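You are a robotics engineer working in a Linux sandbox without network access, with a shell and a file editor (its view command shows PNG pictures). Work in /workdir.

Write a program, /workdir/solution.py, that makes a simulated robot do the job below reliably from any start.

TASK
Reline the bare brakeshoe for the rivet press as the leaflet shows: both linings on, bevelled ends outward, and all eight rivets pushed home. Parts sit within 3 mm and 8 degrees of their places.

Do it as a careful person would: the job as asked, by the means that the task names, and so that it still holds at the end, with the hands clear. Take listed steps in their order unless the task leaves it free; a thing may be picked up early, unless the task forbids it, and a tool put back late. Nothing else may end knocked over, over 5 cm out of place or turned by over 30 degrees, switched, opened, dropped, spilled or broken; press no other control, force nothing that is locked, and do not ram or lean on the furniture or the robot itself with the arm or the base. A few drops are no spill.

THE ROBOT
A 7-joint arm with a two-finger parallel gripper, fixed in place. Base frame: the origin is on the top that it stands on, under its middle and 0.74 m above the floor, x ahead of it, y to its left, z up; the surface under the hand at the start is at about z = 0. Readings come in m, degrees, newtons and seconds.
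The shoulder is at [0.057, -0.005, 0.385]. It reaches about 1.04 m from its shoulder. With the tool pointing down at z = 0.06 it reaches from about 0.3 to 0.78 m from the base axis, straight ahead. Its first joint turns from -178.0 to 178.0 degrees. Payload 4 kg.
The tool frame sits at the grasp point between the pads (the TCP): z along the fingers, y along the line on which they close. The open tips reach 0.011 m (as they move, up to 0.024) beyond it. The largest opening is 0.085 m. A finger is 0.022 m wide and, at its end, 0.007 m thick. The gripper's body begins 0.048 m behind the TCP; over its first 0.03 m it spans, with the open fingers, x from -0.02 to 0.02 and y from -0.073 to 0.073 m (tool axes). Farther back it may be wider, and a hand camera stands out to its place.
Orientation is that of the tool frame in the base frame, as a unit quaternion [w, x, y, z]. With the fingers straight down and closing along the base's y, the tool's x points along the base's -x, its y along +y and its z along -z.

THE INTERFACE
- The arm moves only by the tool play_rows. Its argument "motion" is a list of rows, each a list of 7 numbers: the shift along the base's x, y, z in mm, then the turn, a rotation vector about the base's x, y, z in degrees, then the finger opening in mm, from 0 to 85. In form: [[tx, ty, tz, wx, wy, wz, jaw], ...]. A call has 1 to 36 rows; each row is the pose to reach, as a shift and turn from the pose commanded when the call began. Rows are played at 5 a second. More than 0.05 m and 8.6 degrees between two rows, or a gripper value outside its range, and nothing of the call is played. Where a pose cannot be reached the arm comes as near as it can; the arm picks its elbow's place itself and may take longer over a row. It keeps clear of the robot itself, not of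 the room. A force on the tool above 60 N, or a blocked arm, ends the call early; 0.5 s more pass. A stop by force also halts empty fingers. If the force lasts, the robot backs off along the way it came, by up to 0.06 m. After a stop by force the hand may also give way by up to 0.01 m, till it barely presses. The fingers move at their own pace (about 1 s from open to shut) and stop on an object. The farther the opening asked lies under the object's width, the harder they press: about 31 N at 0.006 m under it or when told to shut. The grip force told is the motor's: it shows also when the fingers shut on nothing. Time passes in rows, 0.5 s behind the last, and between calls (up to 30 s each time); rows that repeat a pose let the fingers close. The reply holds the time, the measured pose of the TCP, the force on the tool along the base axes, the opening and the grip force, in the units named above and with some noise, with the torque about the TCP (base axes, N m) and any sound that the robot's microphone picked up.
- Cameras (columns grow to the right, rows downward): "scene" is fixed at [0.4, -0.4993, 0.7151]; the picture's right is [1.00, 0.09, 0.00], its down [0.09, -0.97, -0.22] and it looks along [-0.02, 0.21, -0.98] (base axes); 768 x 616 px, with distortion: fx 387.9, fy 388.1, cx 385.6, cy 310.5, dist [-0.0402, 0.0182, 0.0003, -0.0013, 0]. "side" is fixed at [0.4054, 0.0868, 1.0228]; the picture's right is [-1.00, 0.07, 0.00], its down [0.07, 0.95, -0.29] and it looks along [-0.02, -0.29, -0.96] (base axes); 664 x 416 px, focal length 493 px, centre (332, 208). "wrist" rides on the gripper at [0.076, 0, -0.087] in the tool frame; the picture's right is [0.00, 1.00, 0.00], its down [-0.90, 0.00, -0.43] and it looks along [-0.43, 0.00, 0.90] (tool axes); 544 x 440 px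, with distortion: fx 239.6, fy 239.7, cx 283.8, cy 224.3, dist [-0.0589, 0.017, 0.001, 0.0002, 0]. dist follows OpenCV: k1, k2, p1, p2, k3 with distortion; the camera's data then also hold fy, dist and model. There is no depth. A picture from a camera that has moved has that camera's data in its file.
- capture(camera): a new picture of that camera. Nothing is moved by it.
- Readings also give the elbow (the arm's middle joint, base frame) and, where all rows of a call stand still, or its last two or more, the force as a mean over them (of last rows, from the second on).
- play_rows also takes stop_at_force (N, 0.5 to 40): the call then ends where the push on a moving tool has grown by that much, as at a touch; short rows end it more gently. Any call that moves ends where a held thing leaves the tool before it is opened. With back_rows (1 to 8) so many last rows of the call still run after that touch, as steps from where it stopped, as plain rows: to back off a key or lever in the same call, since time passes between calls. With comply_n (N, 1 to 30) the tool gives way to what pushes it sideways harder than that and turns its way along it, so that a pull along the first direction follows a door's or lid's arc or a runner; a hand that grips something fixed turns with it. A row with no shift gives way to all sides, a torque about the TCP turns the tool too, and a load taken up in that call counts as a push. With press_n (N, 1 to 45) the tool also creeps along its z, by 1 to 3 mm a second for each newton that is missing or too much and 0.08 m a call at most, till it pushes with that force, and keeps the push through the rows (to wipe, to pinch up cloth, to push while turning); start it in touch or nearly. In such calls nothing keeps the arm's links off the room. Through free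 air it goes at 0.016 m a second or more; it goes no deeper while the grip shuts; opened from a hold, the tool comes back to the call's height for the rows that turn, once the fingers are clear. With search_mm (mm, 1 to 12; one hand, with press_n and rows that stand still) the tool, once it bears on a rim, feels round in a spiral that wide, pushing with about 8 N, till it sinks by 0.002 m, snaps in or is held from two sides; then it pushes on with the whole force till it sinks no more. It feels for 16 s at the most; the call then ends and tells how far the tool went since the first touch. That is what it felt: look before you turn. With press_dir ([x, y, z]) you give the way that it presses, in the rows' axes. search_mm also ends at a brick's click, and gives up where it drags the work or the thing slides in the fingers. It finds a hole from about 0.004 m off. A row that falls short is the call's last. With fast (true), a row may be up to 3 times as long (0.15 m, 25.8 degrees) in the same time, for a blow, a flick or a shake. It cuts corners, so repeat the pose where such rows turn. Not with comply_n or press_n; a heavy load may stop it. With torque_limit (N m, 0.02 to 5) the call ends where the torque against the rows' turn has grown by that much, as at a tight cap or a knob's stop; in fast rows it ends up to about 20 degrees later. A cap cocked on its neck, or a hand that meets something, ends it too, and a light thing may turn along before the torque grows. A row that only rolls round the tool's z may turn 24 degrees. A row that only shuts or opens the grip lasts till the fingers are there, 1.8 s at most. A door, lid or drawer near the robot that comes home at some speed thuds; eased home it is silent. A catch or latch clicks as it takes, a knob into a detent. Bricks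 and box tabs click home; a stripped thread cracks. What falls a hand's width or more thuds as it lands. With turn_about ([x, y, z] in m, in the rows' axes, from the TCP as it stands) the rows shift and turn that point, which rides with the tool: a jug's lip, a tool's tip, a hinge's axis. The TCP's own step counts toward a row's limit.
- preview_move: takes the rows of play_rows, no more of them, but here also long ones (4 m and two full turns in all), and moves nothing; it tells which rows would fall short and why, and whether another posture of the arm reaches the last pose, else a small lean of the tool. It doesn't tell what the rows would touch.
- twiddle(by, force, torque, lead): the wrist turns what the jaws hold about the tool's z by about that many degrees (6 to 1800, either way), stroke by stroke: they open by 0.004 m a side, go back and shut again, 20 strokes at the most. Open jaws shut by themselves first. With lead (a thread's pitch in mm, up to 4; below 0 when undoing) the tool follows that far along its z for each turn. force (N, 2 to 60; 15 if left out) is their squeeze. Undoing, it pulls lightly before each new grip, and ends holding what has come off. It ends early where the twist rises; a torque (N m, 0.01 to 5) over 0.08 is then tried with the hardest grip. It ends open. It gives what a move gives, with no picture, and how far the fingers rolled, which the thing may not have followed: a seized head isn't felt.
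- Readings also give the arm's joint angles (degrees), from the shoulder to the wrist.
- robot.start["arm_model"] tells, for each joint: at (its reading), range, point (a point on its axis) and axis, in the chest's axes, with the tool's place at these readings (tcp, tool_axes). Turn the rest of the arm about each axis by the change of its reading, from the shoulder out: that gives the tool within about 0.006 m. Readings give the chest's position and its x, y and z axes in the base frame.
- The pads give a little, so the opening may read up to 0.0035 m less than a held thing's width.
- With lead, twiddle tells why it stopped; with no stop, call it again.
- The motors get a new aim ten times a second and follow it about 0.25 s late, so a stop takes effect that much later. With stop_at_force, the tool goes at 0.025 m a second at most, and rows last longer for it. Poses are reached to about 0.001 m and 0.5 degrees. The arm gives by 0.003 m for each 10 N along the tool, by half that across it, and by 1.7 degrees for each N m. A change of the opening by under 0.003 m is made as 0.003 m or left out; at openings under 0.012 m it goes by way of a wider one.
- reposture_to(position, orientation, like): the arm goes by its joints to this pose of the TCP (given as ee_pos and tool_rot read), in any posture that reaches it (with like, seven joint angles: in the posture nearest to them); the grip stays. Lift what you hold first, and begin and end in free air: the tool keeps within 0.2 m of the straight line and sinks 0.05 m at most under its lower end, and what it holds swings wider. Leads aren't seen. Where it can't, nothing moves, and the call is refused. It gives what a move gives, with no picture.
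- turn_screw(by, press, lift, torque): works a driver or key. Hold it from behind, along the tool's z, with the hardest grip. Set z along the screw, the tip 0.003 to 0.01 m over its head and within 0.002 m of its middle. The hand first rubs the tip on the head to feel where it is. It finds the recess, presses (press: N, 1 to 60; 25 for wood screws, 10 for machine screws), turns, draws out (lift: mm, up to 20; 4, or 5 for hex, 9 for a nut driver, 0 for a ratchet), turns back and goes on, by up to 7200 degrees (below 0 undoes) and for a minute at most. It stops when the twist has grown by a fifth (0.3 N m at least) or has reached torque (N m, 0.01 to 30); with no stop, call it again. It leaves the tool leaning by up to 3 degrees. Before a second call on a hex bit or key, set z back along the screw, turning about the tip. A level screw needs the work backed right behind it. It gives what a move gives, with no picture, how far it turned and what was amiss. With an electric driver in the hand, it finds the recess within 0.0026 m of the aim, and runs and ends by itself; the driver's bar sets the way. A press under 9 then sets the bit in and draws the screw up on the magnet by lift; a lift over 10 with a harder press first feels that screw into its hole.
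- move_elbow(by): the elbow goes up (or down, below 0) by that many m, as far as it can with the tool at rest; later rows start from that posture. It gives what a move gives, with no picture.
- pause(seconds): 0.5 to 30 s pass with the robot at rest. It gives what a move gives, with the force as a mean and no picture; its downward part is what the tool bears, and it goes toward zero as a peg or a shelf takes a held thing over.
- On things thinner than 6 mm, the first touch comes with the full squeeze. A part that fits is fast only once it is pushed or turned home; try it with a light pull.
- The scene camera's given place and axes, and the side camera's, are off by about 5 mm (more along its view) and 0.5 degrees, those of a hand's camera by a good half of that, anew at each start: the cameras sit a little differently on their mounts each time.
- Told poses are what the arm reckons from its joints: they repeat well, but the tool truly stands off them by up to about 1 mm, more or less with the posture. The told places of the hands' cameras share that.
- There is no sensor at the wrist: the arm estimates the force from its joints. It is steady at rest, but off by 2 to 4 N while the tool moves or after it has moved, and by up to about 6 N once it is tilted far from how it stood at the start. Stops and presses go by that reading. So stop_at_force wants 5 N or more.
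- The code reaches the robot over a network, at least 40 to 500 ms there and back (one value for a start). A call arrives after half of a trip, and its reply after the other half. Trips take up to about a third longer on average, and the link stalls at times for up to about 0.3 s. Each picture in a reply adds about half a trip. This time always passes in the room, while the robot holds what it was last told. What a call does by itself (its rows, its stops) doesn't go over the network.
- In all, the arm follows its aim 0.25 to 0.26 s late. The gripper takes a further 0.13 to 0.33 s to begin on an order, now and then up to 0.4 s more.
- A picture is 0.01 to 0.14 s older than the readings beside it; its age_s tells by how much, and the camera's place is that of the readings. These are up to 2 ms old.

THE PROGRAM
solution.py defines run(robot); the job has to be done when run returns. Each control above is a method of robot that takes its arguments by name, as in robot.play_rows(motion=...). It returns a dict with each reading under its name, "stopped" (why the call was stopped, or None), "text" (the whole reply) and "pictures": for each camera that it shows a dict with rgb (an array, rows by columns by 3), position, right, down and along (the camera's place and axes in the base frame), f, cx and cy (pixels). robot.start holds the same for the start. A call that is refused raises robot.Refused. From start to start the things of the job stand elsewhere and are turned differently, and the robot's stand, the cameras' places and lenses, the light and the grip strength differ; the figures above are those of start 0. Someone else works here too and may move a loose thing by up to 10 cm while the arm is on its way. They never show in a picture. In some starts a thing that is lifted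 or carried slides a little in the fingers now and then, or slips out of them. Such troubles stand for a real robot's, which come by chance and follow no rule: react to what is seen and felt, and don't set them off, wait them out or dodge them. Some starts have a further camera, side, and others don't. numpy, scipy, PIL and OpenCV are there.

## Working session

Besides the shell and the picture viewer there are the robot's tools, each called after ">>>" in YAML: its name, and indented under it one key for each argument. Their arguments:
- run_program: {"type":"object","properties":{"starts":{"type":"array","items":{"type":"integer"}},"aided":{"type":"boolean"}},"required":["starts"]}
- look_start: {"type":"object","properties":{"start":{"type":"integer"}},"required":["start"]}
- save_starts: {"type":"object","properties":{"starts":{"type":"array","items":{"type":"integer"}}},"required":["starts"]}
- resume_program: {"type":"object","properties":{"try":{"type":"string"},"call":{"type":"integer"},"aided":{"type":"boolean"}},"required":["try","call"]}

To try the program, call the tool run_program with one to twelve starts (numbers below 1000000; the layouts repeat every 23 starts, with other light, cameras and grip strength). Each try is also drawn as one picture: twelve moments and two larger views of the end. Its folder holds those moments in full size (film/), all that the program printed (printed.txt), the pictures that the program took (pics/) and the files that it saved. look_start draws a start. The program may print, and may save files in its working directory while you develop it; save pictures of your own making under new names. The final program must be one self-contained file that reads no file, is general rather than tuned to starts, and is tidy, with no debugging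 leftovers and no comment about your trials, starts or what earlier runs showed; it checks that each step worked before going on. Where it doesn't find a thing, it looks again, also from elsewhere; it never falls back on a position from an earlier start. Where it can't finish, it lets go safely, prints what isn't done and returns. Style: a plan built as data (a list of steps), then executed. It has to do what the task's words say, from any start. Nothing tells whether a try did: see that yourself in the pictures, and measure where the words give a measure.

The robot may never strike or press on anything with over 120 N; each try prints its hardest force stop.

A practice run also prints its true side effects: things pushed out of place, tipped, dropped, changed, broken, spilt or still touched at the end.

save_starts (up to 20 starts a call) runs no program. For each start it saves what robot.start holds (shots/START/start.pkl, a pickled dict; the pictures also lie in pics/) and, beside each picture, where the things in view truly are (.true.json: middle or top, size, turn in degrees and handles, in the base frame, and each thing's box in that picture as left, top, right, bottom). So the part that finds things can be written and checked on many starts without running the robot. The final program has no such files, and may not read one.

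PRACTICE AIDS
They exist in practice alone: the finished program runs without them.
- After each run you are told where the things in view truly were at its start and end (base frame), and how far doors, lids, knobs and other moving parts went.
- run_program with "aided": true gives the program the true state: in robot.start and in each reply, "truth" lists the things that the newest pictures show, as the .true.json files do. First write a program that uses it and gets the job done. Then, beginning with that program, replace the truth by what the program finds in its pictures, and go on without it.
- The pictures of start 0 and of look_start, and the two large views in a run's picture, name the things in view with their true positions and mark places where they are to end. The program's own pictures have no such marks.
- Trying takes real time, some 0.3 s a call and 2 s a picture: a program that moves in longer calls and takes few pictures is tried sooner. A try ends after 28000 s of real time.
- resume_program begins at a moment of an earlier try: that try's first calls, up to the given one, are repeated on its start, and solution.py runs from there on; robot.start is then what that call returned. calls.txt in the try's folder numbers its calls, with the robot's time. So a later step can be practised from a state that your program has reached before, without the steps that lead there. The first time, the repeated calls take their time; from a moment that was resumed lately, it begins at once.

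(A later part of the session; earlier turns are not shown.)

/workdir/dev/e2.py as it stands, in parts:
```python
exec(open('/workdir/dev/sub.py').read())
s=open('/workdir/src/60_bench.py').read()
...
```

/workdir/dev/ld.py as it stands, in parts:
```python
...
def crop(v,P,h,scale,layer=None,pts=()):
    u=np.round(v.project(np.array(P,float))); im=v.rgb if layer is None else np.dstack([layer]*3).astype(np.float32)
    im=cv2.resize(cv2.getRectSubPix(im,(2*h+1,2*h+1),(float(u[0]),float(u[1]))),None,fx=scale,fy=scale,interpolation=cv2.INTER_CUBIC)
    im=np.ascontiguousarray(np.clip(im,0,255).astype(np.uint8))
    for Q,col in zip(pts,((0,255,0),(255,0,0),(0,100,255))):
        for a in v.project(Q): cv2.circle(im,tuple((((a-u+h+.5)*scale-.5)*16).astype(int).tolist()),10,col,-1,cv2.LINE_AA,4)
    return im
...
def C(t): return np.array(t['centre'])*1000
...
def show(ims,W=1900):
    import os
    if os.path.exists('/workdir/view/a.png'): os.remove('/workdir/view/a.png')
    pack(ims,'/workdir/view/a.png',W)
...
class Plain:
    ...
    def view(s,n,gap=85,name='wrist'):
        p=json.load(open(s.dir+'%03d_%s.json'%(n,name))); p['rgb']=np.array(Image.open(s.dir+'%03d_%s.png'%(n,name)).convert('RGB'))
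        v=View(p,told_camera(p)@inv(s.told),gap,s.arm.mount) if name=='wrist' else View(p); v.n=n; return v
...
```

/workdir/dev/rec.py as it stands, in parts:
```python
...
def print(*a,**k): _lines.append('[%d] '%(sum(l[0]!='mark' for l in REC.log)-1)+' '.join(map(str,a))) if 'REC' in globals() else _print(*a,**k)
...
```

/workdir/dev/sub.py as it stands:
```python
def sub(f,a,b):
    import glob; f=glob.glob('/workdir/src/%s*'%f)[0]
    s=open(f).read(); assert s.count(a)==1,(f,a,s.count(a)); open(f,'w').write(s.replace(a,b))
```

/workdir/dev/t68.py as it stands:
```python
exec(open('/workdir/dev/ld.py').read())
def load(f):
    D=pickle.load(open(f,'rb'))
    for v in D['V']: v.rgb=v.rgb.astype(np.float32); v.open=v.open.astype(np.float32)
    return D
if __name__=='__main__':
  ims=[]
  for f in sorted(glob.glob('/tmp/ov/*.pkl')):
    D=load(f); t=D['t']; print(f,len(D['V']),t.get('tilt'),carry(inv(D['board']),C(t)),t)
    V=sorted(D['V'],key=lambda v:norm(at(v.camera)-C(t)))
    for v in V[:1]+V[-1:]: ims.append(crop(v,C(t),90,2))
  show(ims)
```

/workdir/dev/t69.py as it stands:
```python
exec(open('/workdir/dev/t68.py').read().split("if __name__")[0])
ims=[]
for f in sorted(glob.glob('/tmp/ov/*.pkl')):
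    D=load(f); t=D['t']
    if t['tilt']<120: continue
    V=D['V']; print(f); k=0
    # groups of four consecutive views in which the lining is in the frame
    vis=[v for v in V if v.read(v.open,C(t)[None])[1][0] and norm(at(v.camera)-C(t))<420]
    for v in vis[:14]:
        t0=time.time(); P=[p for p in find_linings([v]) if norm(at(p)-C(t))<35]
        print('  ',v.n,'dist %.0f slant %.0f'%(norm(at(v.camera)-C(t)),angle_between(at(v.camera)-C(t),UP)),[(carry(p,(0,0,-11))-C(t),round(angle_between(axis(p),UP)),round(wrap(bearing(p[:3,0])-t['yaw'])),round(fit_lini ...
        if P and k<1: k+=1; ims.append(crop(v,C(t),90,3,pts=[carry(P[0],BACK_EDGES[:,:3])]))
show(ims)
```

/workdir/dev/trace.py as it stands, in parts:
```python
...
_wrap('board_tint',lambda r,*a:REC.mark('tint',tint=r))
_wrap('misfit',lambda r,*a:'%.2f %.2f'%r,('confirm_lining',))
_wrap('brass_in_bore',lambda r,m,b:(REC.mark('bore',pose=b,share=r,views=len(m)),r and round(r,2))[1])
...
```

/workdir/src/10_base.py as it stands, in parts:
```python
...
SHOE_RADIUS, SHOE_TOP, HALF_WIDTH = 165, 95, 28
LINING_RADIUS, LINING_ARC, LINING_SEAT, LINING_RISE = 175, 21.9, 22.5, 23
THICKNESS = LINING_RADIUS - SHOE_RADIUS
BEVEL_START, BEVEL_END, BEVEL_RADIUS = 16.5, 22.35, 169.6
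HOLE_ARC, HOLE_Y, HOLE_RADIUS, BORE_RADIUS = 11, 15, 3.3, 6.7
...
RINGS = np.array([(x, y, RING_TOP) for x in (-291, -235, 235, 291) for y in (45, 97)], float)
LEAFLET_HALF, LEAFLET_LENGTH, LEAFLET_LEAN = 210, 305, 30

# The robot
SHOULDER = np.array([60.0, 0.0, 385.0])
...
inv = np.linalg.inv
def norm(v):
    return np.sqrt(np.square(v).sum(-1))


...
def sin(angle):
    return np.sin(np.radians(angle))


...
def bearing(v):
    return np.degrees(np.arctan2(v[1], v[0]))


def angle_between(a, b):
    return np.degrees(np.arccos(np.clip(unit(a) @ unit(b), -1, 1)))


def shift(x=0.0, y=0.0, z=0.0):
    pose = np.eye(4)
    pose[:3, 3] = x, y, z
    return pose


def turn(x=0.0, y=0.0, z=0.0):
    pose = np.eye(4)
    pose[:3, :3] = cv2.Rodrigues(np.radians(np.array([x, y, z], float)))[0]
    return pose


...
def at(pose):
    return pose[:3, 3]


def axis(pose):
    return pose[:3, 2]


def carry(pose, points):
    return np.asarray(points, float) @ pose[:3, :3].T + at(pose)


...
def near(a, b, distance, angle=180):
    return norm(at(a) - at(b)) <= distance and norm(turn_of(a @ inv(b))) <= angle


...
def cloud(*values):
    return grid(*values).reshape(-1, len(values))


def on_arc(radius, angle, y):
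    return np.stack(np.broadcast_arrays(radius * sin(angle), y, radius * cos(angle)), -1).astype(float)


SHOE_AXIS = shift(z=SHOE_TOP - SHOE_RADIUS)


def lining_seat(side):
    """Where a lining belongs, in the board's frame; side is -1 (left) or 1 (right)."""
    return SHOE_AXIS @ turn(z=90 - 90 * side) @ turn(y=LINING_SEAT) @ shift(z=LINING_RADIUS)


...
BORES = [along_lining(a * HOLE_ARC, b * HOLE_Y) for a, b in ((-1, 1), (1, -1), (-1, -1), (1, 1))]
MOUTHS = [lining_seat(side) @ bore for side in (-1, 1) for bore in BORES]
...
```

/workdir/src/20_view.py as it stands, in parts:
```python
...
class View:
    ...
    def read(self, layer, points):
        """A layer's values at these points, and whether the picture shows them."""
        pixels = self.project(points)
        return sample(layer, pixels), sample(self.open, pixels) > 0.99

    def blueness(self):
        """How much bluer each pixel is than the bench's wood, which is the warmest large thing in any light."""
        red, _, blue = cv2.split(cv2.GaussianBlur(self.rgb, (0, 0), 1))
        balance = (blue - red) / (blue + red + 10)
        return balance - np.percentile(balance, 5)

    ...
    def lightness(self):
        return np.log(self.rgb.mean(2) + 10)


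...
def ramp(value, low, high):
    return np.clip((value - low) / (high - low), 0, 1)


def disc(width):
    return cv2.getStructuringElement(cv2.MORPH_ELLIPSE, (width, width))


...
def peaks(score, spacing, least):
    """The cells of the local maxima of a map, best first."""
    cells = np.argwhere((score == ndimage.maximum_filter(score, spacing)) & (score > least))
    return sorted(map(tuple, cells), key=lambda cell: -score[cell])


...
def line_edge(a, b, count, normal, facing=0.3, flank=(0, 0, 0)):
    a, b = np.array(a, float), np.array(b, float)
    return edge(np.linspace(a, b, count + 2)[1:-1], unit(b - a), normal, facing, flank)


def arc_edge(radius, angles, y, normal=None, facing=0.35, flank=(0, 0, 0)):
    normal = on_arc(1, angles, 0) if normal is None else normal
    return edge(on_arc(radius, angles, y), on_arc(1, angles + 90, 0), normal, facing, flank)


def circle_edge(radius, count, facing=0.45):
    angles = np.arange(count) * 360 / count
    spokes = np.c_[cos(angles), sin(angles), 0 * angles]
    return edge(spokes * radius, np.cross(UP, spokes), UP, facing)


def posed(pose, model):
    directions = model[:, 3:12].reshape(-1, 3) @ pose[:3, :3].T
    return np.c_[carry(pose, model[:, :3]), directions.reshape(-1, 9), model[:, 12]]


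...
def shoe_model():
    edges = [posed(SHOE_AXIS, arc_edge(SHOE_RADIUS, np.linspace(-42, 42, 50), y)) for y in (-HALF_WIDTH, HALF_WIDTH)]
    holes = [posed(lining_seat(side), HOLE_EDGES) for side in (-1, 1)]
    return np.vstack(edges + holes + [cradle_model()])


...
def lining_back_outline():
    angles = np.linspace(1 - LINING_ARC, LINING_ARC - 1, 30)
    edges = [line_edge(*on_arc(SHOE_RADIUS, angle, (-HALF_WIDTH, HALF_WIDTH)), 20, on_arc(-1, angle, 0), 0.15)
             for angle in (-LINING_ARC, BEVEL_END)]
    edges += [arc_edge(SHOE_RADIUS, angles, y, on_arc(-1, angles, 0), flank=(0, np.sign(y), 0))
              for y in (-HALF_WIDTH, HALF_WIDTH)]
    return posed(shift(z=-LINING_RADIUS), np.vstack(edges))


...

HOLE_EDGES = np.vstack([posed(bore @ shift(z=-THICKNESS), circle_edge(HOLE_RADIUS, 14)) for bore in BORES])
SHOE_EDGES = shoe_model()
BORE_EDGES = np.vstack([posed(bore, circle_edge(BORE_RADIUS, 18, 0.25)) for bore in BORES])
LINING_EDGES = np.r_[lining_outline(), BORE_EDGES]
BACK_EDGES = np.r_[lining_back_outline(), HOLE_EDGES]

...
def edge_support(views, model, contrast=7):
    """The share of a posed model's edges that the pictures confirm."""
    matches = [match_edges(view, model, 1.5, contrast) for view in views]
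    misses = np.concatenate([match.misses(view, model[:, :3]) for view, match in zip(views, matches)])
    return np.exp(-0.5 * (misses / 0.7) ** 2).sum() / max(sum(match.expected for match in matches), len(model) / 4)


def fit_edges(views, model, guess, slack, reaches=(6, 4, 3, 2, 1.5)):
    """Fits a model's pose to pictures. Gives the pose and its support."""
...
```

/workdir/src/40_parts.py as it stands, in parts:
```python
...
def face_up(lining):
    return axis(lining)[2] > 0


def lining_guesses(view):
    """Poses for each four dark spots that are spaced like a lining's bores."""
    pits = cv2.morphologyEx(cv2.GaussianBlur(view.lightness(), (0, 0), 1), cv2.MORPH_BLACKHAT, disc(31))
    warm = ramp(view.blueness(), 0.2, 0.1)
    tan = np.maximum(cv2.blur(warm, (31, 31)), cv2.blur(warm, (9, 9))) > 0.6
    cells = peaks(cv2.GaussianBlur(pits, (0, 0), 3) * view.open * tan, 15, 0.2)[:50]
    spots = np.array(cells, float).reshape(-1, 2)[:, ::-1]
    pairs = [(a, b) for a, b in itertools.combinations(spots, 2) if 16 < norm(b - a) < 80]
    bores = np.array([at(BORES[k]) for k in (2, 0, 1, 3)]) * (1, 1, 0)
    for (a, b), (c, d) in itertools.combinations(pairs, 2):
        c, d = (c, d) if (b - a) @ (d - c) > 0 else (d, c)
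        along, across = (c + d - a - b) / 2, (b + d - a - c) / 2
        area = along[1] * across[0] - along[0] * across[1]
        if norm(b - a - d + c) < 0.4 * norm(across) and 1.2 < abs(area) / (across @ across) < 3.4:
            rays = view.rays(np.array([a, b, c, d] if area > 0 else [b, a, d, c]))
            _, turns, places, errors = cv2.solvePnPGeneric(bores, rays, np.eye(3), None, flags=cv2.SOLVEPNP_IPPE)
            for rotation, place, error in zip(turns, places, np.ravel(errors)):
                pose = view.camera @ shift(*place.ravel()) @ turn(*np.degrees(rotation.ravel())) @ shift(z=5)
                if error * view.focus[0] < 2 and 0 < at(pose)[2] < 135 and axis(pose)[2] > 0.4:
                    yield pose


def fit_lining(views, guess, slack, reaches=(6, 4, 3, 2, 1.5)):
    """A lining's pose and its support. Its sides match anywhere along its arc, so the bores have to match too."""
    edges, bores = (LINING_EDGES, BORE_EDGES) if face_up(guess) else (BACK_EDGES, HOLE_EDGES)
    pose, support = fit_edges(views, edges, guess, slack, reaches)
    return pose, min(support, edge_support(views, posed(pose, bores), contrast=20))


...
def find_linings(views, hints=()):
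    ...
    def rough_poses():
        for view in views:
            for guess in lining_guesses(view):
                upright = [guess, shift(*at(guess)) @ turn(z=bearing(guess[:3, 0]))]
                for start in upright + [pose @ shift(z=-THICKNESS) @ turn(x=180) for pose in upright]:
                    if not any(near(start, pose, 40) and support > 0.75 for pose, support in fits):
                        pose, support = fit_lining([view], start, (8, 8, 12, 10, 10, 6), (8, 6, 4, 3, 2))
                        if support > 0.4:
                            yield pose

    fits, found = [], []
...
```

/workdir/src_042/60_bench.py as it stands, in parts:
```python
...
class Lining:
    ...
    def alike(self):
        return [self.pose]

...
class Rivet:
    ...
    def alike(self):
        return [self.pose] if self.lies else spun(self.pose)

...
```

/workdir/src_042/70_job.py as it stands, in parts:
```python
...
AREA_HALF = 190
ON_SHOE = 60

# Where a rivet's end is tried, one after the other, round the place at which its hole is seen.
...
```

```bash
cd /workdir && cat > /tmp/ed.py <<'E'
exec(open('/workdir/dev/sub.py').read())
sub(20,'''    holes = [posed(lining_seat(side), HOLE_EDGES) for side in (-1, 1)]
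''','''    holes = [posed(mouth @ shift(z=-THICKNESS), circle_edge(HOLE_RADIUS, 14)) for mouth in MOUTHS]
''')
sub(20,'''HOLE_EDGES = np.vstack([posed(bore @ shift(z=-THICKNESS), circle_edge(HOLE_RADIUS, 14)) for bore in BORES])
''','')
sub(20,'''BACK_EDGES =''','''HOLE_EDGES = np.vstack([posed(bore @ OTHER_FACE, circle_edge(HOLE_RADIUS, 14)) for bore in BORES])
BACK_EDGES =''')
sub(10,'''SHOE_AXIS = shift(z=SHOE_TOP - SHOE_RADIUS)
''','''SHOE_AXIS = shift(z=SHOE_TOP - SHOE_RADIUS)
OTHER_FACE = shift(z=-THICKNESS) @ turn(x=180)
''')
sub(40,'pose @ shift(z=-THICKNESS) @ turn(x=180)','pose @ OTHER_FACE')
E
python /tmp/ed.py; sed -i 's/vis\[:14\]/vis[:8]/' dev/t69.py; OMP_NUM_THREADS=1 python dev/t69.py | cut -c1-200
```

```text
/tmp/ov/035_start5001_176.pkl
   179 dist 227 slant 10 [] 4 1.6s
   182 dist 212 slant 23 [(array([-0.22, -1.19,  0.88]), 180, 0, np.float64(0.83))] 5 1.3s
   185 dist 241 slant 32 [(array([ 0.14, -0.63,  1.55]), 180, 0, np.float64(0.88))] 3 0.8s
   188 dist 233 slant 4 [] 1 0.7s
   191 dist 313 slant 42 [] 0 0.6s
   194 dist 264 slant 37 [(array([0.33, 0.66, 1.75]), 180, 0, np.float64(0.82))] 1 0.8s
   197 dist 249 slant 10 [(array([ 0.88, -1.54, -1.53]), 177, -180, np.float64(0.83))] 7 0.5s
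   200 dist 298 slant 35 [] 0 0.5s
/tmp/ov/035_start5012_147.pkl
   147 dist 234 slant 3 [(array([-0.45, -0.45,  1.85]), 165, 0, np.float64(0.8))] 2 1.2s
   150 dist 276 slant 34 [] 0 0.3s
   153 dist 239 slant 33 [(array([-0.66, -0.03,  1.  ]), 165, 0, np.float64(0.96))] 1 0.9s
   157 dist 211 slant 1 [(array([-0.31,  0.12,  1.18]), 165, 0, np.float64(0.92))] 2 1.6s
   160 dist 329 slant 44 [] 0 0.7s
   166 dist 284 slant 40 [(array([-1.33,  0.49, -0.28]), 165, 0, np.float64(0.97))] 2 1.2s
   169 dist 316 slant 38 [] 0 0.2s
   172 dist 260 slant 16 [(array([-0.71,  0.05,  0.62]), 165, 0, np.float64(0.93))] 2 0.5s
/tmp/ov/035_start5025_160.pkl
   163 dist 226 slant 10 [(array([ 0.39, -0.16,  1.42]), 180, 0, np.float64(0.88))] 4 1.4s
   166 dist 213 slant 23 [] 4 2.0s
   169 dist 239 slant 31 [(array([-3.23,  0.78,  4.22]), 179, 0, np.float64(0.61))] 4 1.9s
   173 dist 234 slant 4 [(array([ 0.46, -0.4 ,  1.49]), 179, 0, np.float64(0.91))] 3 0.7s
   177 dist 310 slant 41 [] 0 0.7s
   181 dist 264 slant 37 [(array([0.44, 1.18, 0.44]), 179, 0, np.float64(0.89))] 1 1.2s
   184 dist 249 slant 11 [(array([0.48, 0.21, 1.88]), 179, 0, np.float64(0.89))] 13 2.1s
   187 dist 296 slant 34 [] 0 1.3s
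/tmp/ov/035_start5038_186.pkl
   186 dist 252 slant 17 [] 5 1.5s
   189 dist 272 slant 30 [(array([-1.08, -1.66,  3.5 ]), 180, 0, np.float64(0.76))] 2 0.9s
   192 dist 270 slant 39 [(array([-2.31, -1.37,  1.64]), 180, 0, np.float64(0.86))] 1 1.9s
   196 dist 231 slant 20 [] 2 1.4s
   199 dist 350 slant 46 [] 0 0.4s
   205 dist 298 slant 41 [(array([-0.69,  0.89,  2.  ]), 180, 0, np.float64(0.88))] 2 0.8s
   208 dist 334 slant 40 [] 0 0.6s
   211 dist 271 slant 19 [] 0 0.7s
/tmp/ov/035_start5066_105.pkl
   105 dist 273 slant 31 [] 3 3.5s
   108 dist 281 slant 35 [] 2 1.3s
   111 dist 306 slant 49 [] 0 0.5s
   114 dist 255 slant 34 [] 0 1.2s
   124 dist 408 slant 58 [] 0 1.5s
   127 dist 390 slant 50 [] 0 1.6s
   130 dist 346 slant 44 [(array([-0.43,  0.24,  2.23]), 166, 0, np.float64(0.9))] 3 1.0s
   137 dist 283 slant 36 [(array([ 0.11, -0.16,  2.14]), 166, 0, np.float64(0.89))] 3 2.6s
/tmp/ov/035_start5066_64.pkl
   67 dist 225 slant 7 [] 6 3.6s
   70 dist 219 slant 26 [(array([-0.9 , -1.43,  1.13]), 180, 0, np.float64(0.83))] 9 4.8s
   73 dist 247 slant 34 [] 3 1.3s
   76 dist 234 slant 4 [] 2 0.6s
   80 dist 315 slant 42 [] 0 1.1s
   83 dist 262 slant 36 [] 2 1.7s
   86 dist 250 slant 10 [(array([-0.37, -0.46,  1.37]), 179, 0, np.float64(0.85))] 4 1.2s
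   89 dist 299 slant 35 [] 0 1.2s
/tmp/ov/035_start5073_111.pkl
   114 dist 228 slant 12 [(array([ 0.94, -0.49,  1.82]), 180, 1, np.float64(0.74))] 6 2.1s
   117 dist 213 slant 23 [(array([-0.34, -0.92,  1.41]), 180, 1, np.float64(0.75))] 2 1.5s
   120 dist 235 slant 29 [(array([-1.17,  1.11,  4.85]), 179, -179, np.float64(0.63))] 2 0.9s
   123 dist 233 slant 3 [(array([ 1.07, -0.2 ,  2.2 ]), 180, 1, np.float64(0.77))] 2 0.8s
   127 dist 311 slant 42 [] 0 0.4s
   130 dist 266 slant 37 [] 2 1.0s
   133 dist 250 slant 11 [(array([1.25, 0.55, 1.99]), 179, 1, np.float64(0.74))] 8 1.4s
   136 dist 298 slant 35 [] 0 0.8s
```

View /workdir/view/a.png

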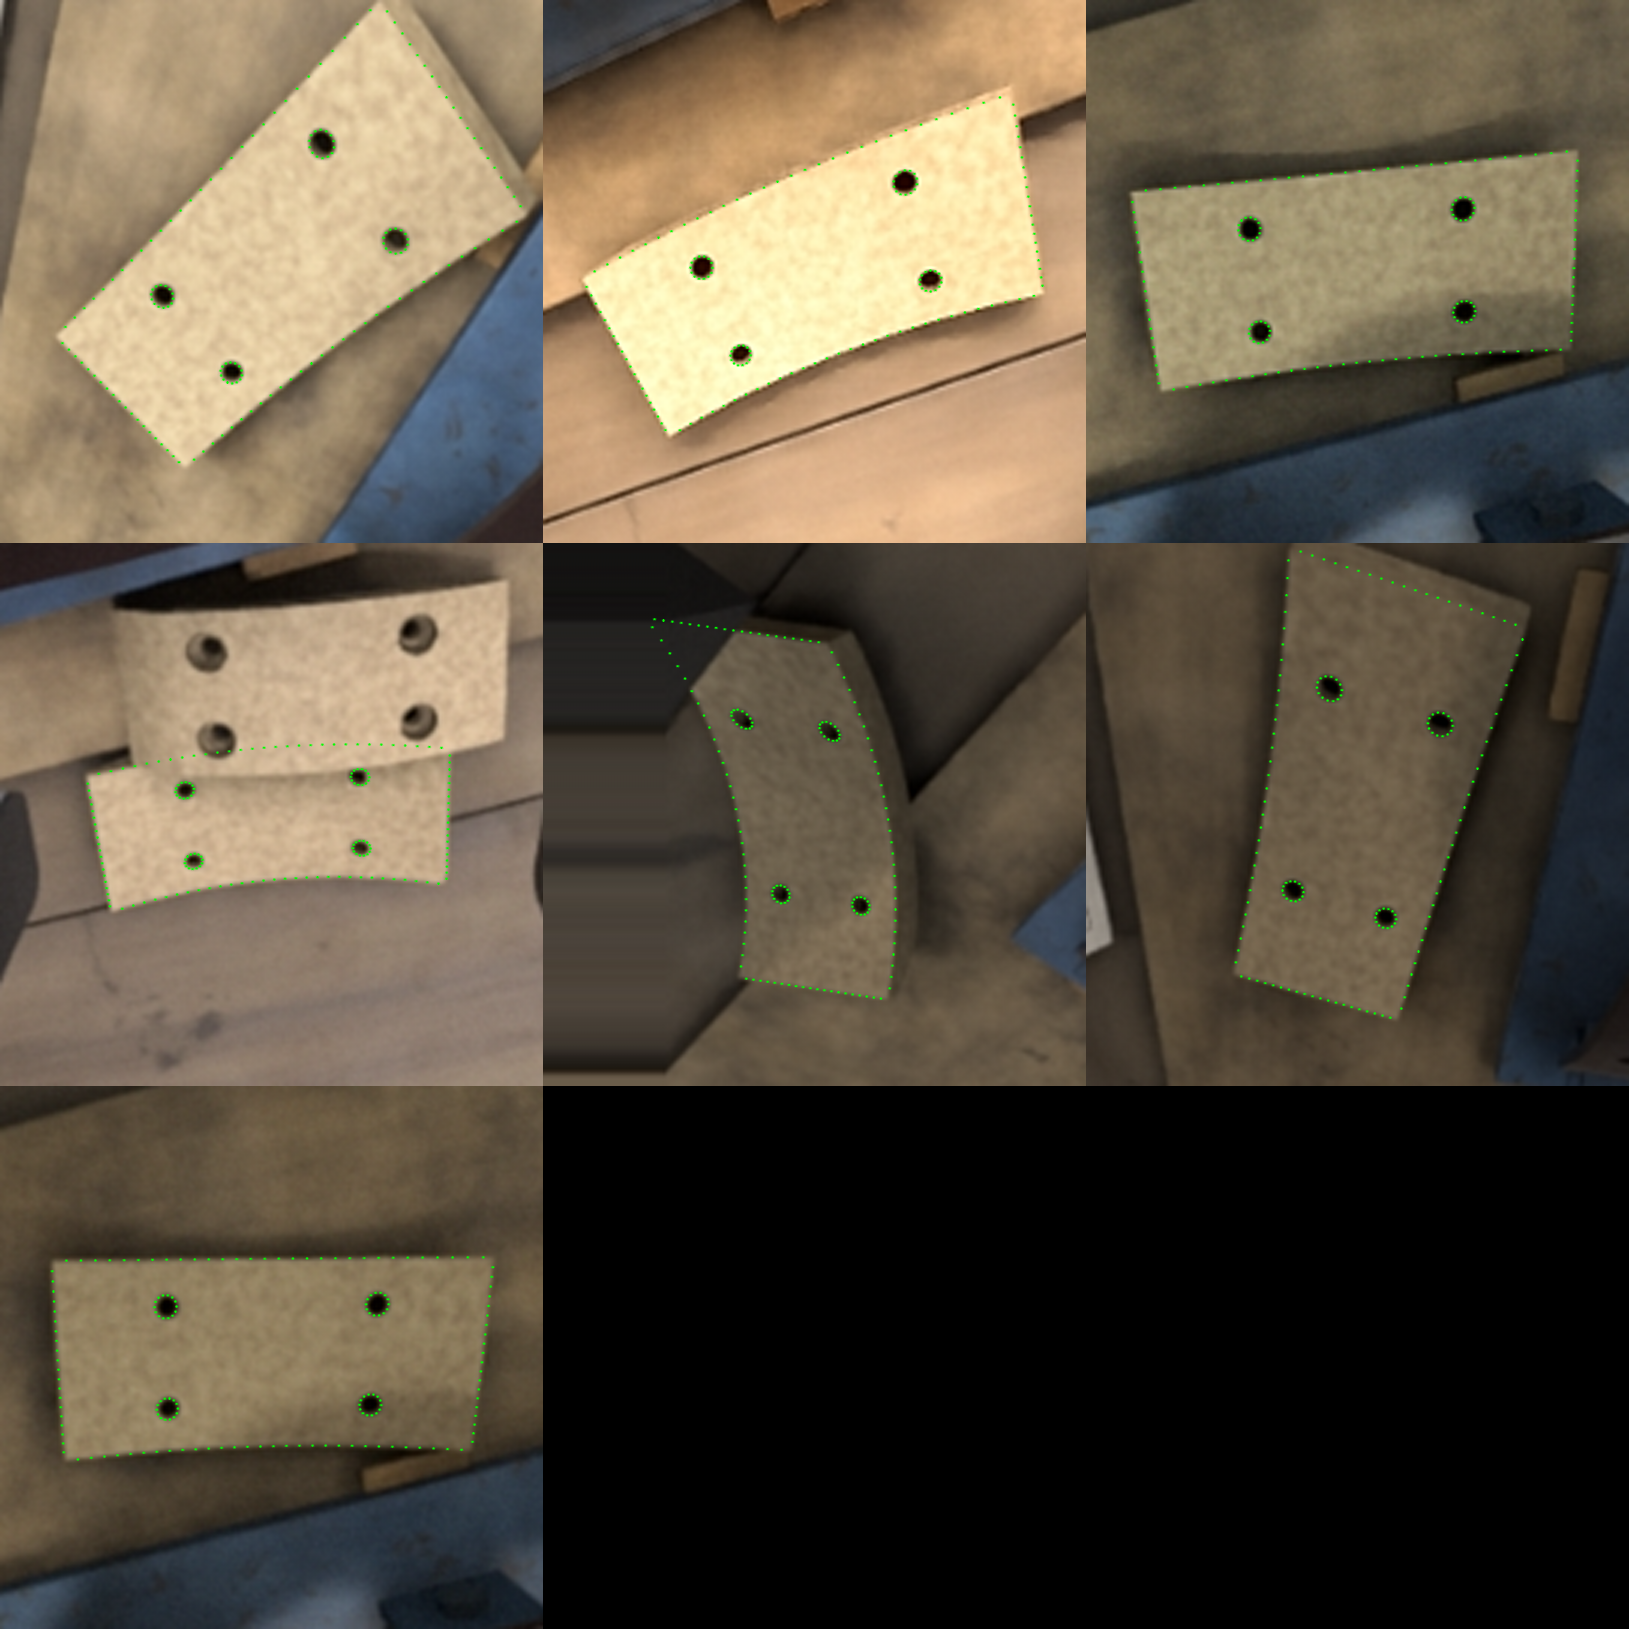

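```bash
cd /workdir && cat > /tmp/ed.py <<'E'
exec(open('/workdir/dev/sub.py').read())
s=open('/workdir/src/40_parts.py').read()
a=s.index('def lining_guesses'); b=s.index('def fit_lining')
s=s[:a]+'''def hole_patterns(view):
    """The rays to each four dark spots that are spaced like a lining's holes."""
    pits = cv2.morphologyEx(cv2.GaussianBlur(view.lightness(), (0, 0), 1), cv2.MORPH_BLACKHAT, disc(31))
    warm = ramp(view.blueness(), 0.2, 0.1)
    tan = np.maximum(cv2.blur(warm, (31, 31)), cv2.blur(warm, (9, 9))) > 0.6
    cells = peaks(cv2.GaussianBlur(pits, (0, 0), 3) * view.open * tan, 15, 0.2)[:50]
    spots = np.array(cells, float).reshape(-1, 2)[:, ::-1]
    pairs = [(a, b) for a, b in itertools.combinations(spots, 2) if 16 < norm(b - a) < 80]
    for (a, b), (c, d) in itertools.combinations(pairs, 2):
        c, d = (c, d) if (b - a) @ (d - c) > 0 else (d, c)
        along, across = (c + d - a - b) / 2, (b + d - a - c) / 2
        area = along[1] * across[0] - along[0] * across[1]
        if norm(b - a - d + c) < 0.4 * norm(across) and 1.2 < abs(area) / (across @ across) < 3.4:
            yield view.rays(np.array([a, b, c, d] if area > 0 else [b, a, d, c]))


def lining_guesses(view):
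    """Poses that explain such spots by a lining's face or by its back, as they seem and set level."""
    faces = (LINING_RADIUS, shift(z=5)), (SHOE_RADIUS, shift(z=-3) @ OTHER_FACE)
    for (radius, to_lining), rays in itertools.product(faces, hole_patterns(view)):
        holes = cloud((-1, 1), (-1, 1), (0,)) * (radius * sin(HOLE_ARC), HOLE_Y, 0)
        _, turns, places, errors = cv2.solvePnPGeneric(holes, rays, np.eye(3), None, flags=cv2.SOLVEPNP_IPPE)
        for rotation, place, error in zip(turns, places, np.ravel(errors)):
            pose = view.camera @ shift(*place.ravel()) @ turn(*np.degrees(rotation.ravel()))
            if error * view.focus[0] < 2 and -5 < at(pose)[2] < 130 and axis(pose)[2] > 0.4:
                yield pose @ to_lining
                yield shift(*at(pose)) @ turn(z=bearing(pose[:3, 0])) @ to_lining


'''+s[b:]
open('/workdir/src/40_parts.py','w').write(s)
sub(40,'''                upright = [guess, shift(*at(guess)) @ turn(z=bearing(guess[:3, 0]))]
                for start in upright + [pose @ OTHER_FACE for pose in upright]:
                    if not any(near(start, pose, 40) and support > 0.75 for pose, support in fits):
                        pose, support = fit_lining([view], start, (8, 8, 12, 10, 10, 6), (8, 6, 4, 3, 2))
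                        if support > 0.4:
                            yield pose
''','''                if not any(near(guess, pose, 40) and support > 0.75 for pose, support in fits):
                    pose, support = fit_lining([view], guess, (8, 8, 12, 10, 10, 6), (8, 6, 4, 3, 2))
                    if support > 0.4:
                        yield pose
''')
E
python /tmp/ed.py; OMP_NUM_THREADS=1 python dev/t69.py | sed 's/np.float64//; s/array//' | cut -c1-120
```

```text
/tmp/ov/035_start5001_176.pkl
   179 dist 227 slant 10 [] 16 1.7s
   182 dist 212 slant 23 [(([-0.22, -1.19,  0.88]), 180, 0, (0.83))] 20 1.4s
   185 dist 241 slant 32 [(([ 0.14, -0.63,  1.55]), 180, 0, (0.88))] 12 0.8s
   188 dist 233 slant 4 [] 4 0.9s
   191 dist 313 slant 42 [] 0 0.7s
   194 dist 264 slant 37 [(([0.24, 0.75, 1.92]), 179, 0, (0.82))] 4 0.9s
   197 dist 249 slant 10 [(([ 0.91, -1.55, -1.63]), 178, -180, (0.83))] 25 0.6s
   200 dist 298 slant 35 [] 0 0.6s
/tmp/ov/035_start5012_147.pkl
   147 dist 234 slant 3 [(([-0.45, -0.45,  1.85]), 165, 0, (0.79))] 8 1.2s
   150 dist 276 slant 34 [] 0 0.4s
   153 dist 239 slant 33 [(([-0.66, -0.03,  1.01]), 165, 0, (0.96))] 5 0.9s
   157 dist 211 slant 1 [(([-0.31,  0.13,  1.18]), 165, 0, (0.92))] 10 1.5s
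   160 dist 329 slant 44 [] 0 0.8s
   166 dist 284 slant 40 [(([-1.09,  0.75,  0.13]), 165, 0, (0.97))] 8 1.3s
   169 dist 316 slant 38 [] 0 0.3s
   172 dist 260 slant 16 [(([-0.71,  0.06,  0.63]), 165, 0, (0.93))] 8 0.6s
/tmp/ov/035_start5025_160.pkl
   163 dist 226 slant 10 [(([ 0.39, -0.16,  1.41]), 180, 0, (0.88))] 14 1.4s
   166 dist 213 slant 23 [(([-0.37, -0.65,  0.39]), 180, 0, (0.89))] 18 2.0s
   169 dist 239 slant 31 [(([-3.23,  0.79,  4.22]), 179, 0, (0.61))] 14 1.9s
   173 dist 234 slant 4 [(([ 0.45, -0.4 ,  1.48]), 179, 0, (0.91))] 14 0.9s
   177 dist 310 slant 41 [] 0 0.8s
   181 dist 264 slant 37 [(([0.44, 1.2 , 0.46]), 179, 0, (0.89))] 4 1.3s
   184 dist 249 slant 11 [(([0.49, 0.19, 1.81]), 179, 0, (0.89))] 51 2.5s
   187 dist 296 slant 34 [] 0 1.5s
/tmp/ov/035_start5038_186.pkl
   186 dist 252 slant 17 [] 20 1.6s
   189 dist 272 slant 30 [(([-1.08, -1.66,  3.5 ]), 180, 0, (0.76))] 8 1.0s
   192 dist 270 slant 39 [(([-2.31, -1.38,  1.65]), 180, 0, (0.86))] 4 2.1s
   196 dist 231 slant 20 [] 11 1.7s
   199 dist 350 slant 46 [] 0 0.4s
   205 dist 298 slant 41 [(([-0.65,  0.89,  2.04]), 180, 0, (0.88))] 8 0.9s
   208 dist 334 slant 40 [] 0 0.6s
   211 dist 271 slant 19 [] 0 0.8s
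/tmp/ov/035_start5066_105.pkl
   105 dist 273 slant 31 [] 10 3.8s
   108 dist 281 slant 35 [] 6 1.6s
   111 dist 306 slant 49 [] 0 0.6s
   114 dist 255 slant 34 [] 0 1.3s
   124 dist 408 slant 58 [] 0 1.9s
   127 dist 390 slant 50 [] 0 2.0s
   130 dist 346 slant 44 [(([-0.4 ,  0.38,  2.38]), 166, 0, (0.9))] 12 1.2s
   137 dist 283 slant 36 [(([ 0.11, -0.15,  2.15]), 166, 0, (0.89))] 17 2.9s
/tmp/ov/035_start5066_64.pkl
   67 dist 225 slant 7 [] 26 3.9s
   70 dist 219 slant 26 [(([-0.9 , -1.43,  1.13]), 180, 0, (0.83))] 34 5.5s
   73 dist 247 slant 34 [] 12 1.5s
   76 dist 234 slant 4 [] 8 0.8s
   80 dist 315 slant 42 [] 0 1.3s
   83 dist 262 slant 36 [] 12 2.1s
   86 dist 250 slant 10 [(([-0.35, -0.46,  1.3 ]), 179, 0, (0.85))] 15 1.4s
   89 dist 299 slant 35 [] 0 1.4s
/tmp/ov/035_start5073_111.pkl
   114 dist 228 slant 12 [(([ 0.94, -0.48,  1.81]), 180, 1, (0.74))] 27 2.2s
   117 dist 213 slant 23 [(([-0.34, -0.92,  1.41]), 180, 1, (0.75))] 10 1.7s
   120 dist 235 slant 29 [(([-1.17,  1.1 ,  4.84]), 179, -179, (0.63))] 8 1.0s
   123 dist 233 slant 3 [(([ 1.06, -0.2 ,  2.17]), 180, 1, (0.77))] 11 1.0s
   127 dist 311 slant 42 [] 0 0.5s
   130 dist 266 slant 37 [] 12 1.3s
   133 dist 250 slant 11 [] 31 1.7s
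   136 dist 298 slant 35 [] 0 0.9s
```

```bash
cd /workdir && cat > dev/t70.py <<'E'
exec(open('/workdir/dev/t68.py').read().split("if __name")[0])
ims=[]
for f,ns in (('5001_176',(179,188)),('5066_64',(67,73,76,83)),('5073_111',(130,133)),('5038_186',(186,196))):
    D=load('/tmp/ov/035_start%s.pkl'%f); t=D['t']; T=shift(*C(t))@turn(z=t['yaw'])@turn(x=180)@shift(z=10)
    for v in D['V']:
        if v.n in ns:
            p,s=fit_edges([v],BACK_EDGES,T,(3,)*6,(3,2,1.5)); G=[g for g in lining_guesses(v) if not face_up(g)]; g=min(G,key=lambda g:norm(at(g)-at(T))+angle_between(axis(g),axis(T)))
            q,s2=fit_lining([v],g,(8,8,12,10,10,6),(8,6,4,3,2))
            print(f,v.n,at(inv(T)@p),'%.2f %.2f'%(s,edge_support([v],posed(p,HOLE_EDGES),20)),'guess',at(inv(T)@g),round(angle_between(axis(g),axis(T))),'->',at(inv(T)@q),'%.2f'%s2)
            ims.append(crop(v,C(t),90,2,pts=[carry(q,BACK_EDGES[:,:3])]))
show(ims)
E
OMP_NUM_THREADS=1 python dev/t70.py
```

```text
5001_176 179 [ 0.07  0.68 -0.87] 0.94 0.88 guess [0.27 0.73 2.53] 0 -> [ 0.08  0.69 -0.92] 0.88
5001_176 188 [-0.5   1.23 -0.55] 0.92 0.91 guess [ -4.32 -20.05 -15.13] 0 -> [ -2.44 -20.21 -12.92] 0.07
5066_64 67 [-0.66  0.26 -0.66] 0.94 0.84 guess [-0.68  0.12  2.3 ] 0 -> [ 0.66  0.28 -0.87] 0.39
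5066_64 73 [-1.02 -0.91 -0.11] 0.89 0.87 guess [-1.18 -0.81  0.55] 0 -> [-3.21 -3.69 -4.16] 0.54
5066_64 76 [-1.29  0.96 -2.61] 0.88 0.77 guess [ -1.8  -26.64 -18.65] 0 -> [ -0.38 -25.94 -14.51] 0.12
5066_64 83 [ 0.45 -0.31 -0.11] 0.93 0.85 guess [-0.53  0.26  1.33] 0 -> [ 2.   -0.73 -0.75] 0.46
5073_111 130 [ 1.45 -1.02  0.71] 0.89 0.77 guess [ 0.95 -0.84  1.44] 0 -> [ 3.15 -1.76 -0.32] 0.49
5073_111 133 [ 1.34  0.26 -0.62] 0.87 0.74 guess [ 1.   -0.01  0.13] 0 -> [ 2.93 -0.12 -1.94] 0.36
5038_186 186 [-1.46 -0.3  -0.27] 0.85 0.70 guess [-1.56  0.02  0.67] 0 -> [-6.03  1.08 -8.59] 0.35
5038_186 196 [-2.54 -0.81 -0.79] 0.86 0.74 guess [-2.73 -0.89 -0.09] 0 -> [-7.16  0.36 -8.24] 0.28
```

View /workdir/view/a.png

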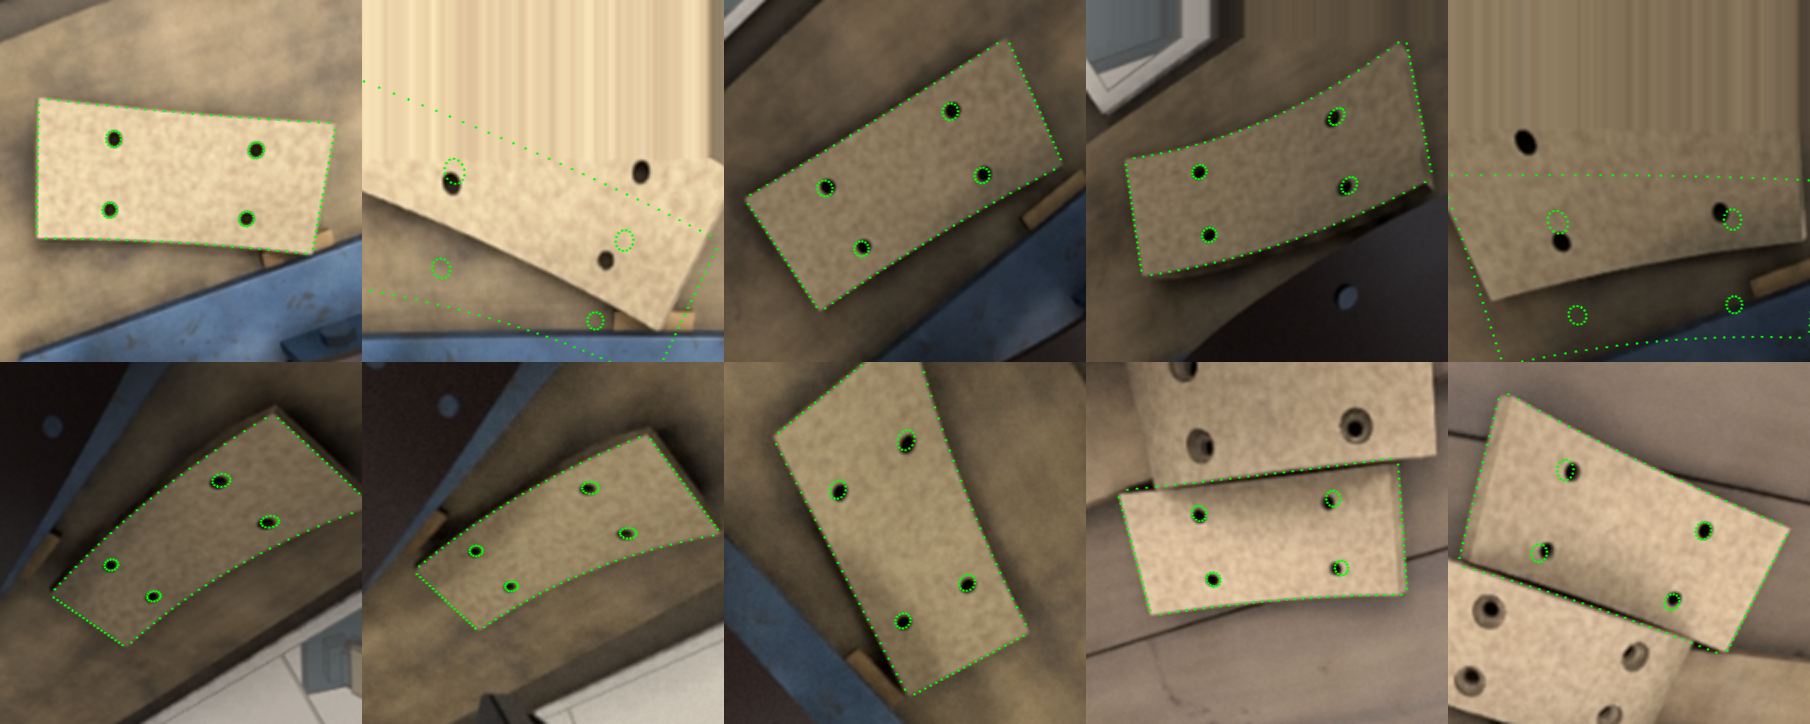

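```bash
cd /workdir && cat > /tmp/ed.py <<'E'
exec(open('/workdir/dev/sub.py').read())
sub(40,'''    edges, bores = (LINING_EDGES, BORE_EDGES) if face_up(guess) else (BACK_EDGES, HOLE_EDGES)
    pose, support = fit_edges(views, edges, guess, slack, reaches)
''','''    edges, bores, longest = (LINING_EDGES, BORE_EDGES, np.inf) if face_up(guess) else (BACK_EDGES, HOLE_EDGES, 3)
    pose, support = fit_edges(views, edges, guess, slack, np.minimum(reaches, longest))
''')
E
python /tmp/ed.py; OMP_NUM_THREADS=1 python dev/t69.py | sed 's/np.float64//; s/array//' | cut -c1-120 | grep -v '\[\] 0 '
```

```text
/tmp/ov/035_start5001_176.pkl
   179 dist 227 slant 10 [] 16 1.7s
   182 dist 212 slant 23 [(([-0.22, -1.19,  0.88]), 180, 0, (0.83))] 20 1.4s
   185 dist 241 slant 32 [(([ 0.14, -0.63,  1.55]), 180, 0, (0.88))] 12 0.9s
   188 dist 233 slant 4 [] 4 0.9s
   194 dist 264 slant 37 [(([0.32, 0.67, 1.76]), 180, 0, (0.82))] 4 0.9s
   197 dist 249 slant 10 [(([ 0.91, -1.55, -1.63]), 178, -180, (0.83))] 25 0.7s
/tmp/ov/035_start5012_147.pkl
   147 dist 234 slant 3 [(([-0.45, -0.45,  1.85]), 165, 0, (0.79))] 8 1.3s
   153 dist 239 slant 33 [(([-0.66, -0.03,  1.01]), 165, 0, (0.96))] 5 0.9s
   157 dist 211 slant 1 [(([-0.31,  0.13,  1.18]), 165, 0, (0.92))] 10 1.5s
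   166 dist 284 slant 40 [(([-1.1 ,  0.74,  0.12]), 165, 0, (0.97))] 8 1.4s
   172 dist 260 slant 16 [(([-0.71,  0.06,  0.63]), 165, 0, (0.93))] 8 0.6s
/tmp/ov/035_start5025_160.pkl
   163 dist 226 slant 10 [(([ 0.39, -0.16,  1.41]), 180, 0, (0.88))] 14 1.4s
   166 dist 213 slant 23 [(([-0.56, -0.77,  1.  ]), 180, 0, (0.89))] 18 2.0s
   169 dist 239 slant 31 [(([-2.06,  1.35,  3.79]), 179, -180, (0.72))] 14 1.9s
   173 dist 234 slant 4 [(([ 0.46, -0.4 ,  1.47]), 180, 0, (0.91))] 14 0.8s
   181 dist 264 slant 37 [(([0.44, 1.2 , 0.46]), 179, 0, (0.89))] 4 1.3s
   184 dist 249 slant 11 [(([0.51, 0.14, 1.52]), 179, 0, (0.89))] 51 2.4s
/tmp/ov/035_start5038_186.pkl
   186 dist 252 slant 17 [] 20 1.7s
   189 dist 272 slant 30 [(([-1.08, -1.66,  3.5 ]), 180, 0, (0.76))] 8 1.0s
   192 dist 270 slant 39 [] 4 2.1s
   196 dist 231 slant 20 [(([-2.33, -0.43,  0.95]), 180, 0, (0.75))] 11 1.6s
   205 dist 298 slant 41 [(([-0.64,  0.89,  2.04]), 180, 0, (0.88))] 8 0.9s
/tmp/ov/035_start5066_105.pkl
   105 dist 273 slant 31 [] 10 3.8s
   108 dist 281 slant 35 [] 6 1.5s
   130 dist 346 slant 44 [(([-0.41,  0.37,  2.38]), 166, 0, (0.9))] 12 1.3s
   137 dist 283 slant 36 [(([ 0.11, -0.15,  2.15]), 166, 0, (0.89))] 17 3.2s
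/tmp/ov/035_start5066_64.pkl
   67 dist 225 slant 7 [] 26 4.1s
   70 dist 219 slant 26 [(([-0.9 , -1.43,  1.13]), 180, 0, (0.83))] 34 5.2s
   73 dist 247 slant 34 [(([-3.45, -1.39,  4.76]), 179, -179, (0.62))] 12 1.5s
   76 dist 234 slant 4 [] 8 0.7s
   83 dist 262 slant 36 [] 12 2.0s
   86 dist 250 slant 10 [(([-0.35, -0.46,  1.3 ]), 179, 0, (0.85))] 15 1.3s
/tmp/ov/035_start5073_111.pkl
   114 dist 228 slant 12 [(([ 0.94, -0.49,  1.81]), 180, 1, (0.74))] 27 2.0s
   117 dist 213 slant 23 [(([-0.34, -0.92,  1.41]), 180, 1, (0.75))] 10 1.6s
   120 dist 235 slant 29 [(([-1.07,  0.99,  4.6 ]), 178, -179, (0.63))] 8 0.9s
   123 dist 233 slant 3 [(([ 1.06, -0.2 ,  2.17]), 180, 1, (0.77))] 11 0.9s
   130 dist 266 slant 37 [] 12 1.2s
   133 dist 250 slant 11 [(([1.27, 0.51, 1.87]), 180, 1, (0.74))] 31 1.4s
```

```bash
cd /workdir && cat > /tmp/ed.py <<'E'
exec(open('/workdir/dev/sub.py').read())
sub(20,'''    angles = np.linspace(1 - LINING_ARC, LINING_ARC - 1, 30)
    edges = [line_edge(*on_arc(SHOE_RADIUS, angle, (-HALF_WIDTH, HALF_WIDTH)), 20, on_arc(-1, angle, 0), 0.15)
             for angle in (-LINING_ARC, BEVEL_END)]
    edges += [arc_edge(SHOE_RADIUS, angles, y, on_arc(-1, angles, 0), flank=(0, np.sign(y), 0))
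              for y in (-HALF_WIDTH, HALF_WIDTH)]
''','''    """From behind, a lining's two ends look alike."""
    angles, edges = np.linspace(1 - LINING_ARC, LINING_ARC - 1, 30), []
    for way in (-1, 1):
        end = way * (LINING_ARC + BEVEL_END) / 2
        edges += [line_edge(*on_arc(SHOE_RADIUS, end, (-HALF_WIDTH, HALF_WIDTH)), 9, on_arc(-1, end, 0), 0.15),
                  arc_edge(SHOE_RADIUS, angles, way * HALF_WIDTH, on_arc(-1, angles, 0), flank=(0, way, 0))]
''')
sub(40,'''    faces = (LINING_RADIUS, shift(z=5)), (SHOE_RADIUS, shift(z=-3) @ OTHER_FACE)
    for (radius, to_lining), rays in''','''    faces = (LINING_RADIUS, shift(z=5), 130), (SHOE_RADIUS, shift(z=-3) @ OTHER_FACE, ON_SHOE)
    for (radius, to_lining, highest), rays in''')
sub(40,'at(pose)[2] < 130 and','at(pose)[2] < highest and')
sub(70,'ON_SHOE = 60\n','')
sub(10,'''LEAFLET_HALF, LEAFLET_LENGTH, LEAFLET_LEAN = 210, 305, 30
''','''LEAFLET_HALF, LEAFLET_LENGTH, LEAFLET_LEAN = 210, 305, 30
ON_SHOE = 60
''')
E
python /tmp/ed.py; OMP_NUM_THREADS=1 python dev/t69.py | sed 's/np.float64//; s/array//' | cut -c1-120 | grep -v '\[\] 0 '
```

```text
/tmp/ov/035_start5001_176.pkl
   179 dist 227 slant 10 [(([ 0.6 , -0.25,  1.64]), 179, 0, (0.87))] 16 1.2s
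   182 dist 212 slant 23 [(([-0.14, -1.01,  0.84]), 180, 0, (0.79))] 20 1.1s
   185 dist 241 slant 32 [(([ 0.95, -0.43,  0.35]), 179, 0, (0.86))] 12 0.7s
   188 dist 233 slant 4 [] 4 0.7s
   194 dist 264 slant 37 [(([-0.04,  1.51,  2.75]), 179, 1, (0.74))] 4 0.8s
   197 dist 249 slant 10 [(([ 0.67, -1.45, -0.51]), 179, 180, (0.91))] 24 0.5s
/tmp/ov/035_start5012_147.pkl
   147 dist 234 slant 3 [(([-0.44, -0.32,  1.58]), 165, 0, (0.76))] 8 0.9s
   153 dist 239 slant 33 [(([-1.41,  0.47, -0.47]), 165, 0, (0.92))] 5 0.7s
   157 dist 211 slant 1 [(([-0.34,  0.1 ,  0.31]), 165, 0, (0.88))] 10 1.2s
   166 dist 284 slant 40 [(([-1.26,  0.57, -0.23]), 165, 0, (0.95))] 8 1.1s
   172 dist 260 slant 16 [(([-1.05, -0.33, -0.91]), 165, -180, (0.89))] 8 0.5s
/tmp/ov/035_start5025_160.pkl
   163 dist 226 slant 10 [(([ 0.36, -0.15,  0.97]), 179, 0, (0.89))] 14 1.1s
   166 dist 213 slant 23 [(([-0.43, -0.68,  0.84]), 180, 0, (0.89))] 16 1.5s
   169 dist 239 slant 31 [(([-2.57,  1.06,  3.91]), 179, 180, (0.71))] 14 1.4s
   173 dist 234 slant 4 [(([ 0.44, -0.37,  0.9 ]), 180, 0, (0.9))] 12 0.7s
   181 dist 264 slant 37 [(([ 0.3 , -0.04, -1.17]), 180, 0, (0.88))] 4 1.1s
   184 dist 249 slant 11 [(([ 0.47, -0.29, -0.03]), 178, 0, (0.88))] 48 1.9s
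/tmp/ov/035_start5038_186.pkl
   186 dist 252 slant 17 [] 20 1.3s
   189 dist 272 slant 30 [(([-0.74, -1.26,  3.35]), 179, 0, (0.75))] 8 0.8s
   192 dist 270 slant 39 [(([-2.  , -0.65,  0.93]), 180, 0, (0.82))] 4 1.6s
   196 dist 231 slant 20 [(([-2.03, -0.23,  0.82]), 180, 0, (0.68))] 11 1.2s
   205 dist 298 slant 41 [(([-1.27,  0.99,  1.24]), 179, 180, (0.88))] 8 0.8s
/tmp/ov/035_start5066_105.pkl
   105 dist 273 slant 31 [] 10 2.7s
   108 dist 281 slant 35 [] 6 1.2s
   130 dist 346 slant 44 [(([-0.19,  0.62,  2.83]), 166, 0, (0.87))] 12 1.0s
   137 dist 283 slant 36 [(([0.49, 0.05, 2.83]), 165, 0, (0.82))] 17 2.4s
/tmp/ov/035_start5066_64.pkl
   67 dist 225 slant 7 [(([ 0.14, -0.63,  1.41]), 179, 0, (0.82))] 26 2.9s
   70 dist 219 slant 26 [(([-0.89, -1.36,  1.26]), 180, 0, (0.8))] 34 3.9s
   73 dist 247 slant 34 [(([-1.71, -0.86,  2.08]), 180, 0, (0.8))] 10 1.1s
   76 dist 234 slant 4 [] 8 0.7s
   83 dist 262 slant 36 [(([-0.25,  0.61,  1.16]), 179, 1, (0.84))] 12 1.5s
   86 dist 250 slant 10 [(([-0.03, -0.71, -0.47]), 179, -180, (0.88))] 15 1.1s
/tmp/ov/035_start5073_111.pkl
   114 dist 228 slant 12 [(([ 1.15, -0.34,  1.69]), 179, 1, (0.68))] 24 1.7s
   117 dist 213 slant 23 [(([-0.03, -0.74,  1.27]), 180, 1, (0.69))] 8 1.3s
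   120 dist 235 slant 29 [(([-0.14,  0.06,  2.37]), 179, 1, (0.78))] 8 0.7s
   123 dist 233 slant 3 [(([ 1.07, -0.11,  1.49]), 179, 1, (0.8))] 8 0.7s
   130 dist 266 slant 37 [(([1.19, 2.45, 1.07]), 179, 1, (0.66))] 12 1.0s
   133 dist 250 slant 11 [(([1.32, 0.09, 0.21]), 179, 1, (0.77))] 31 1.1s
```

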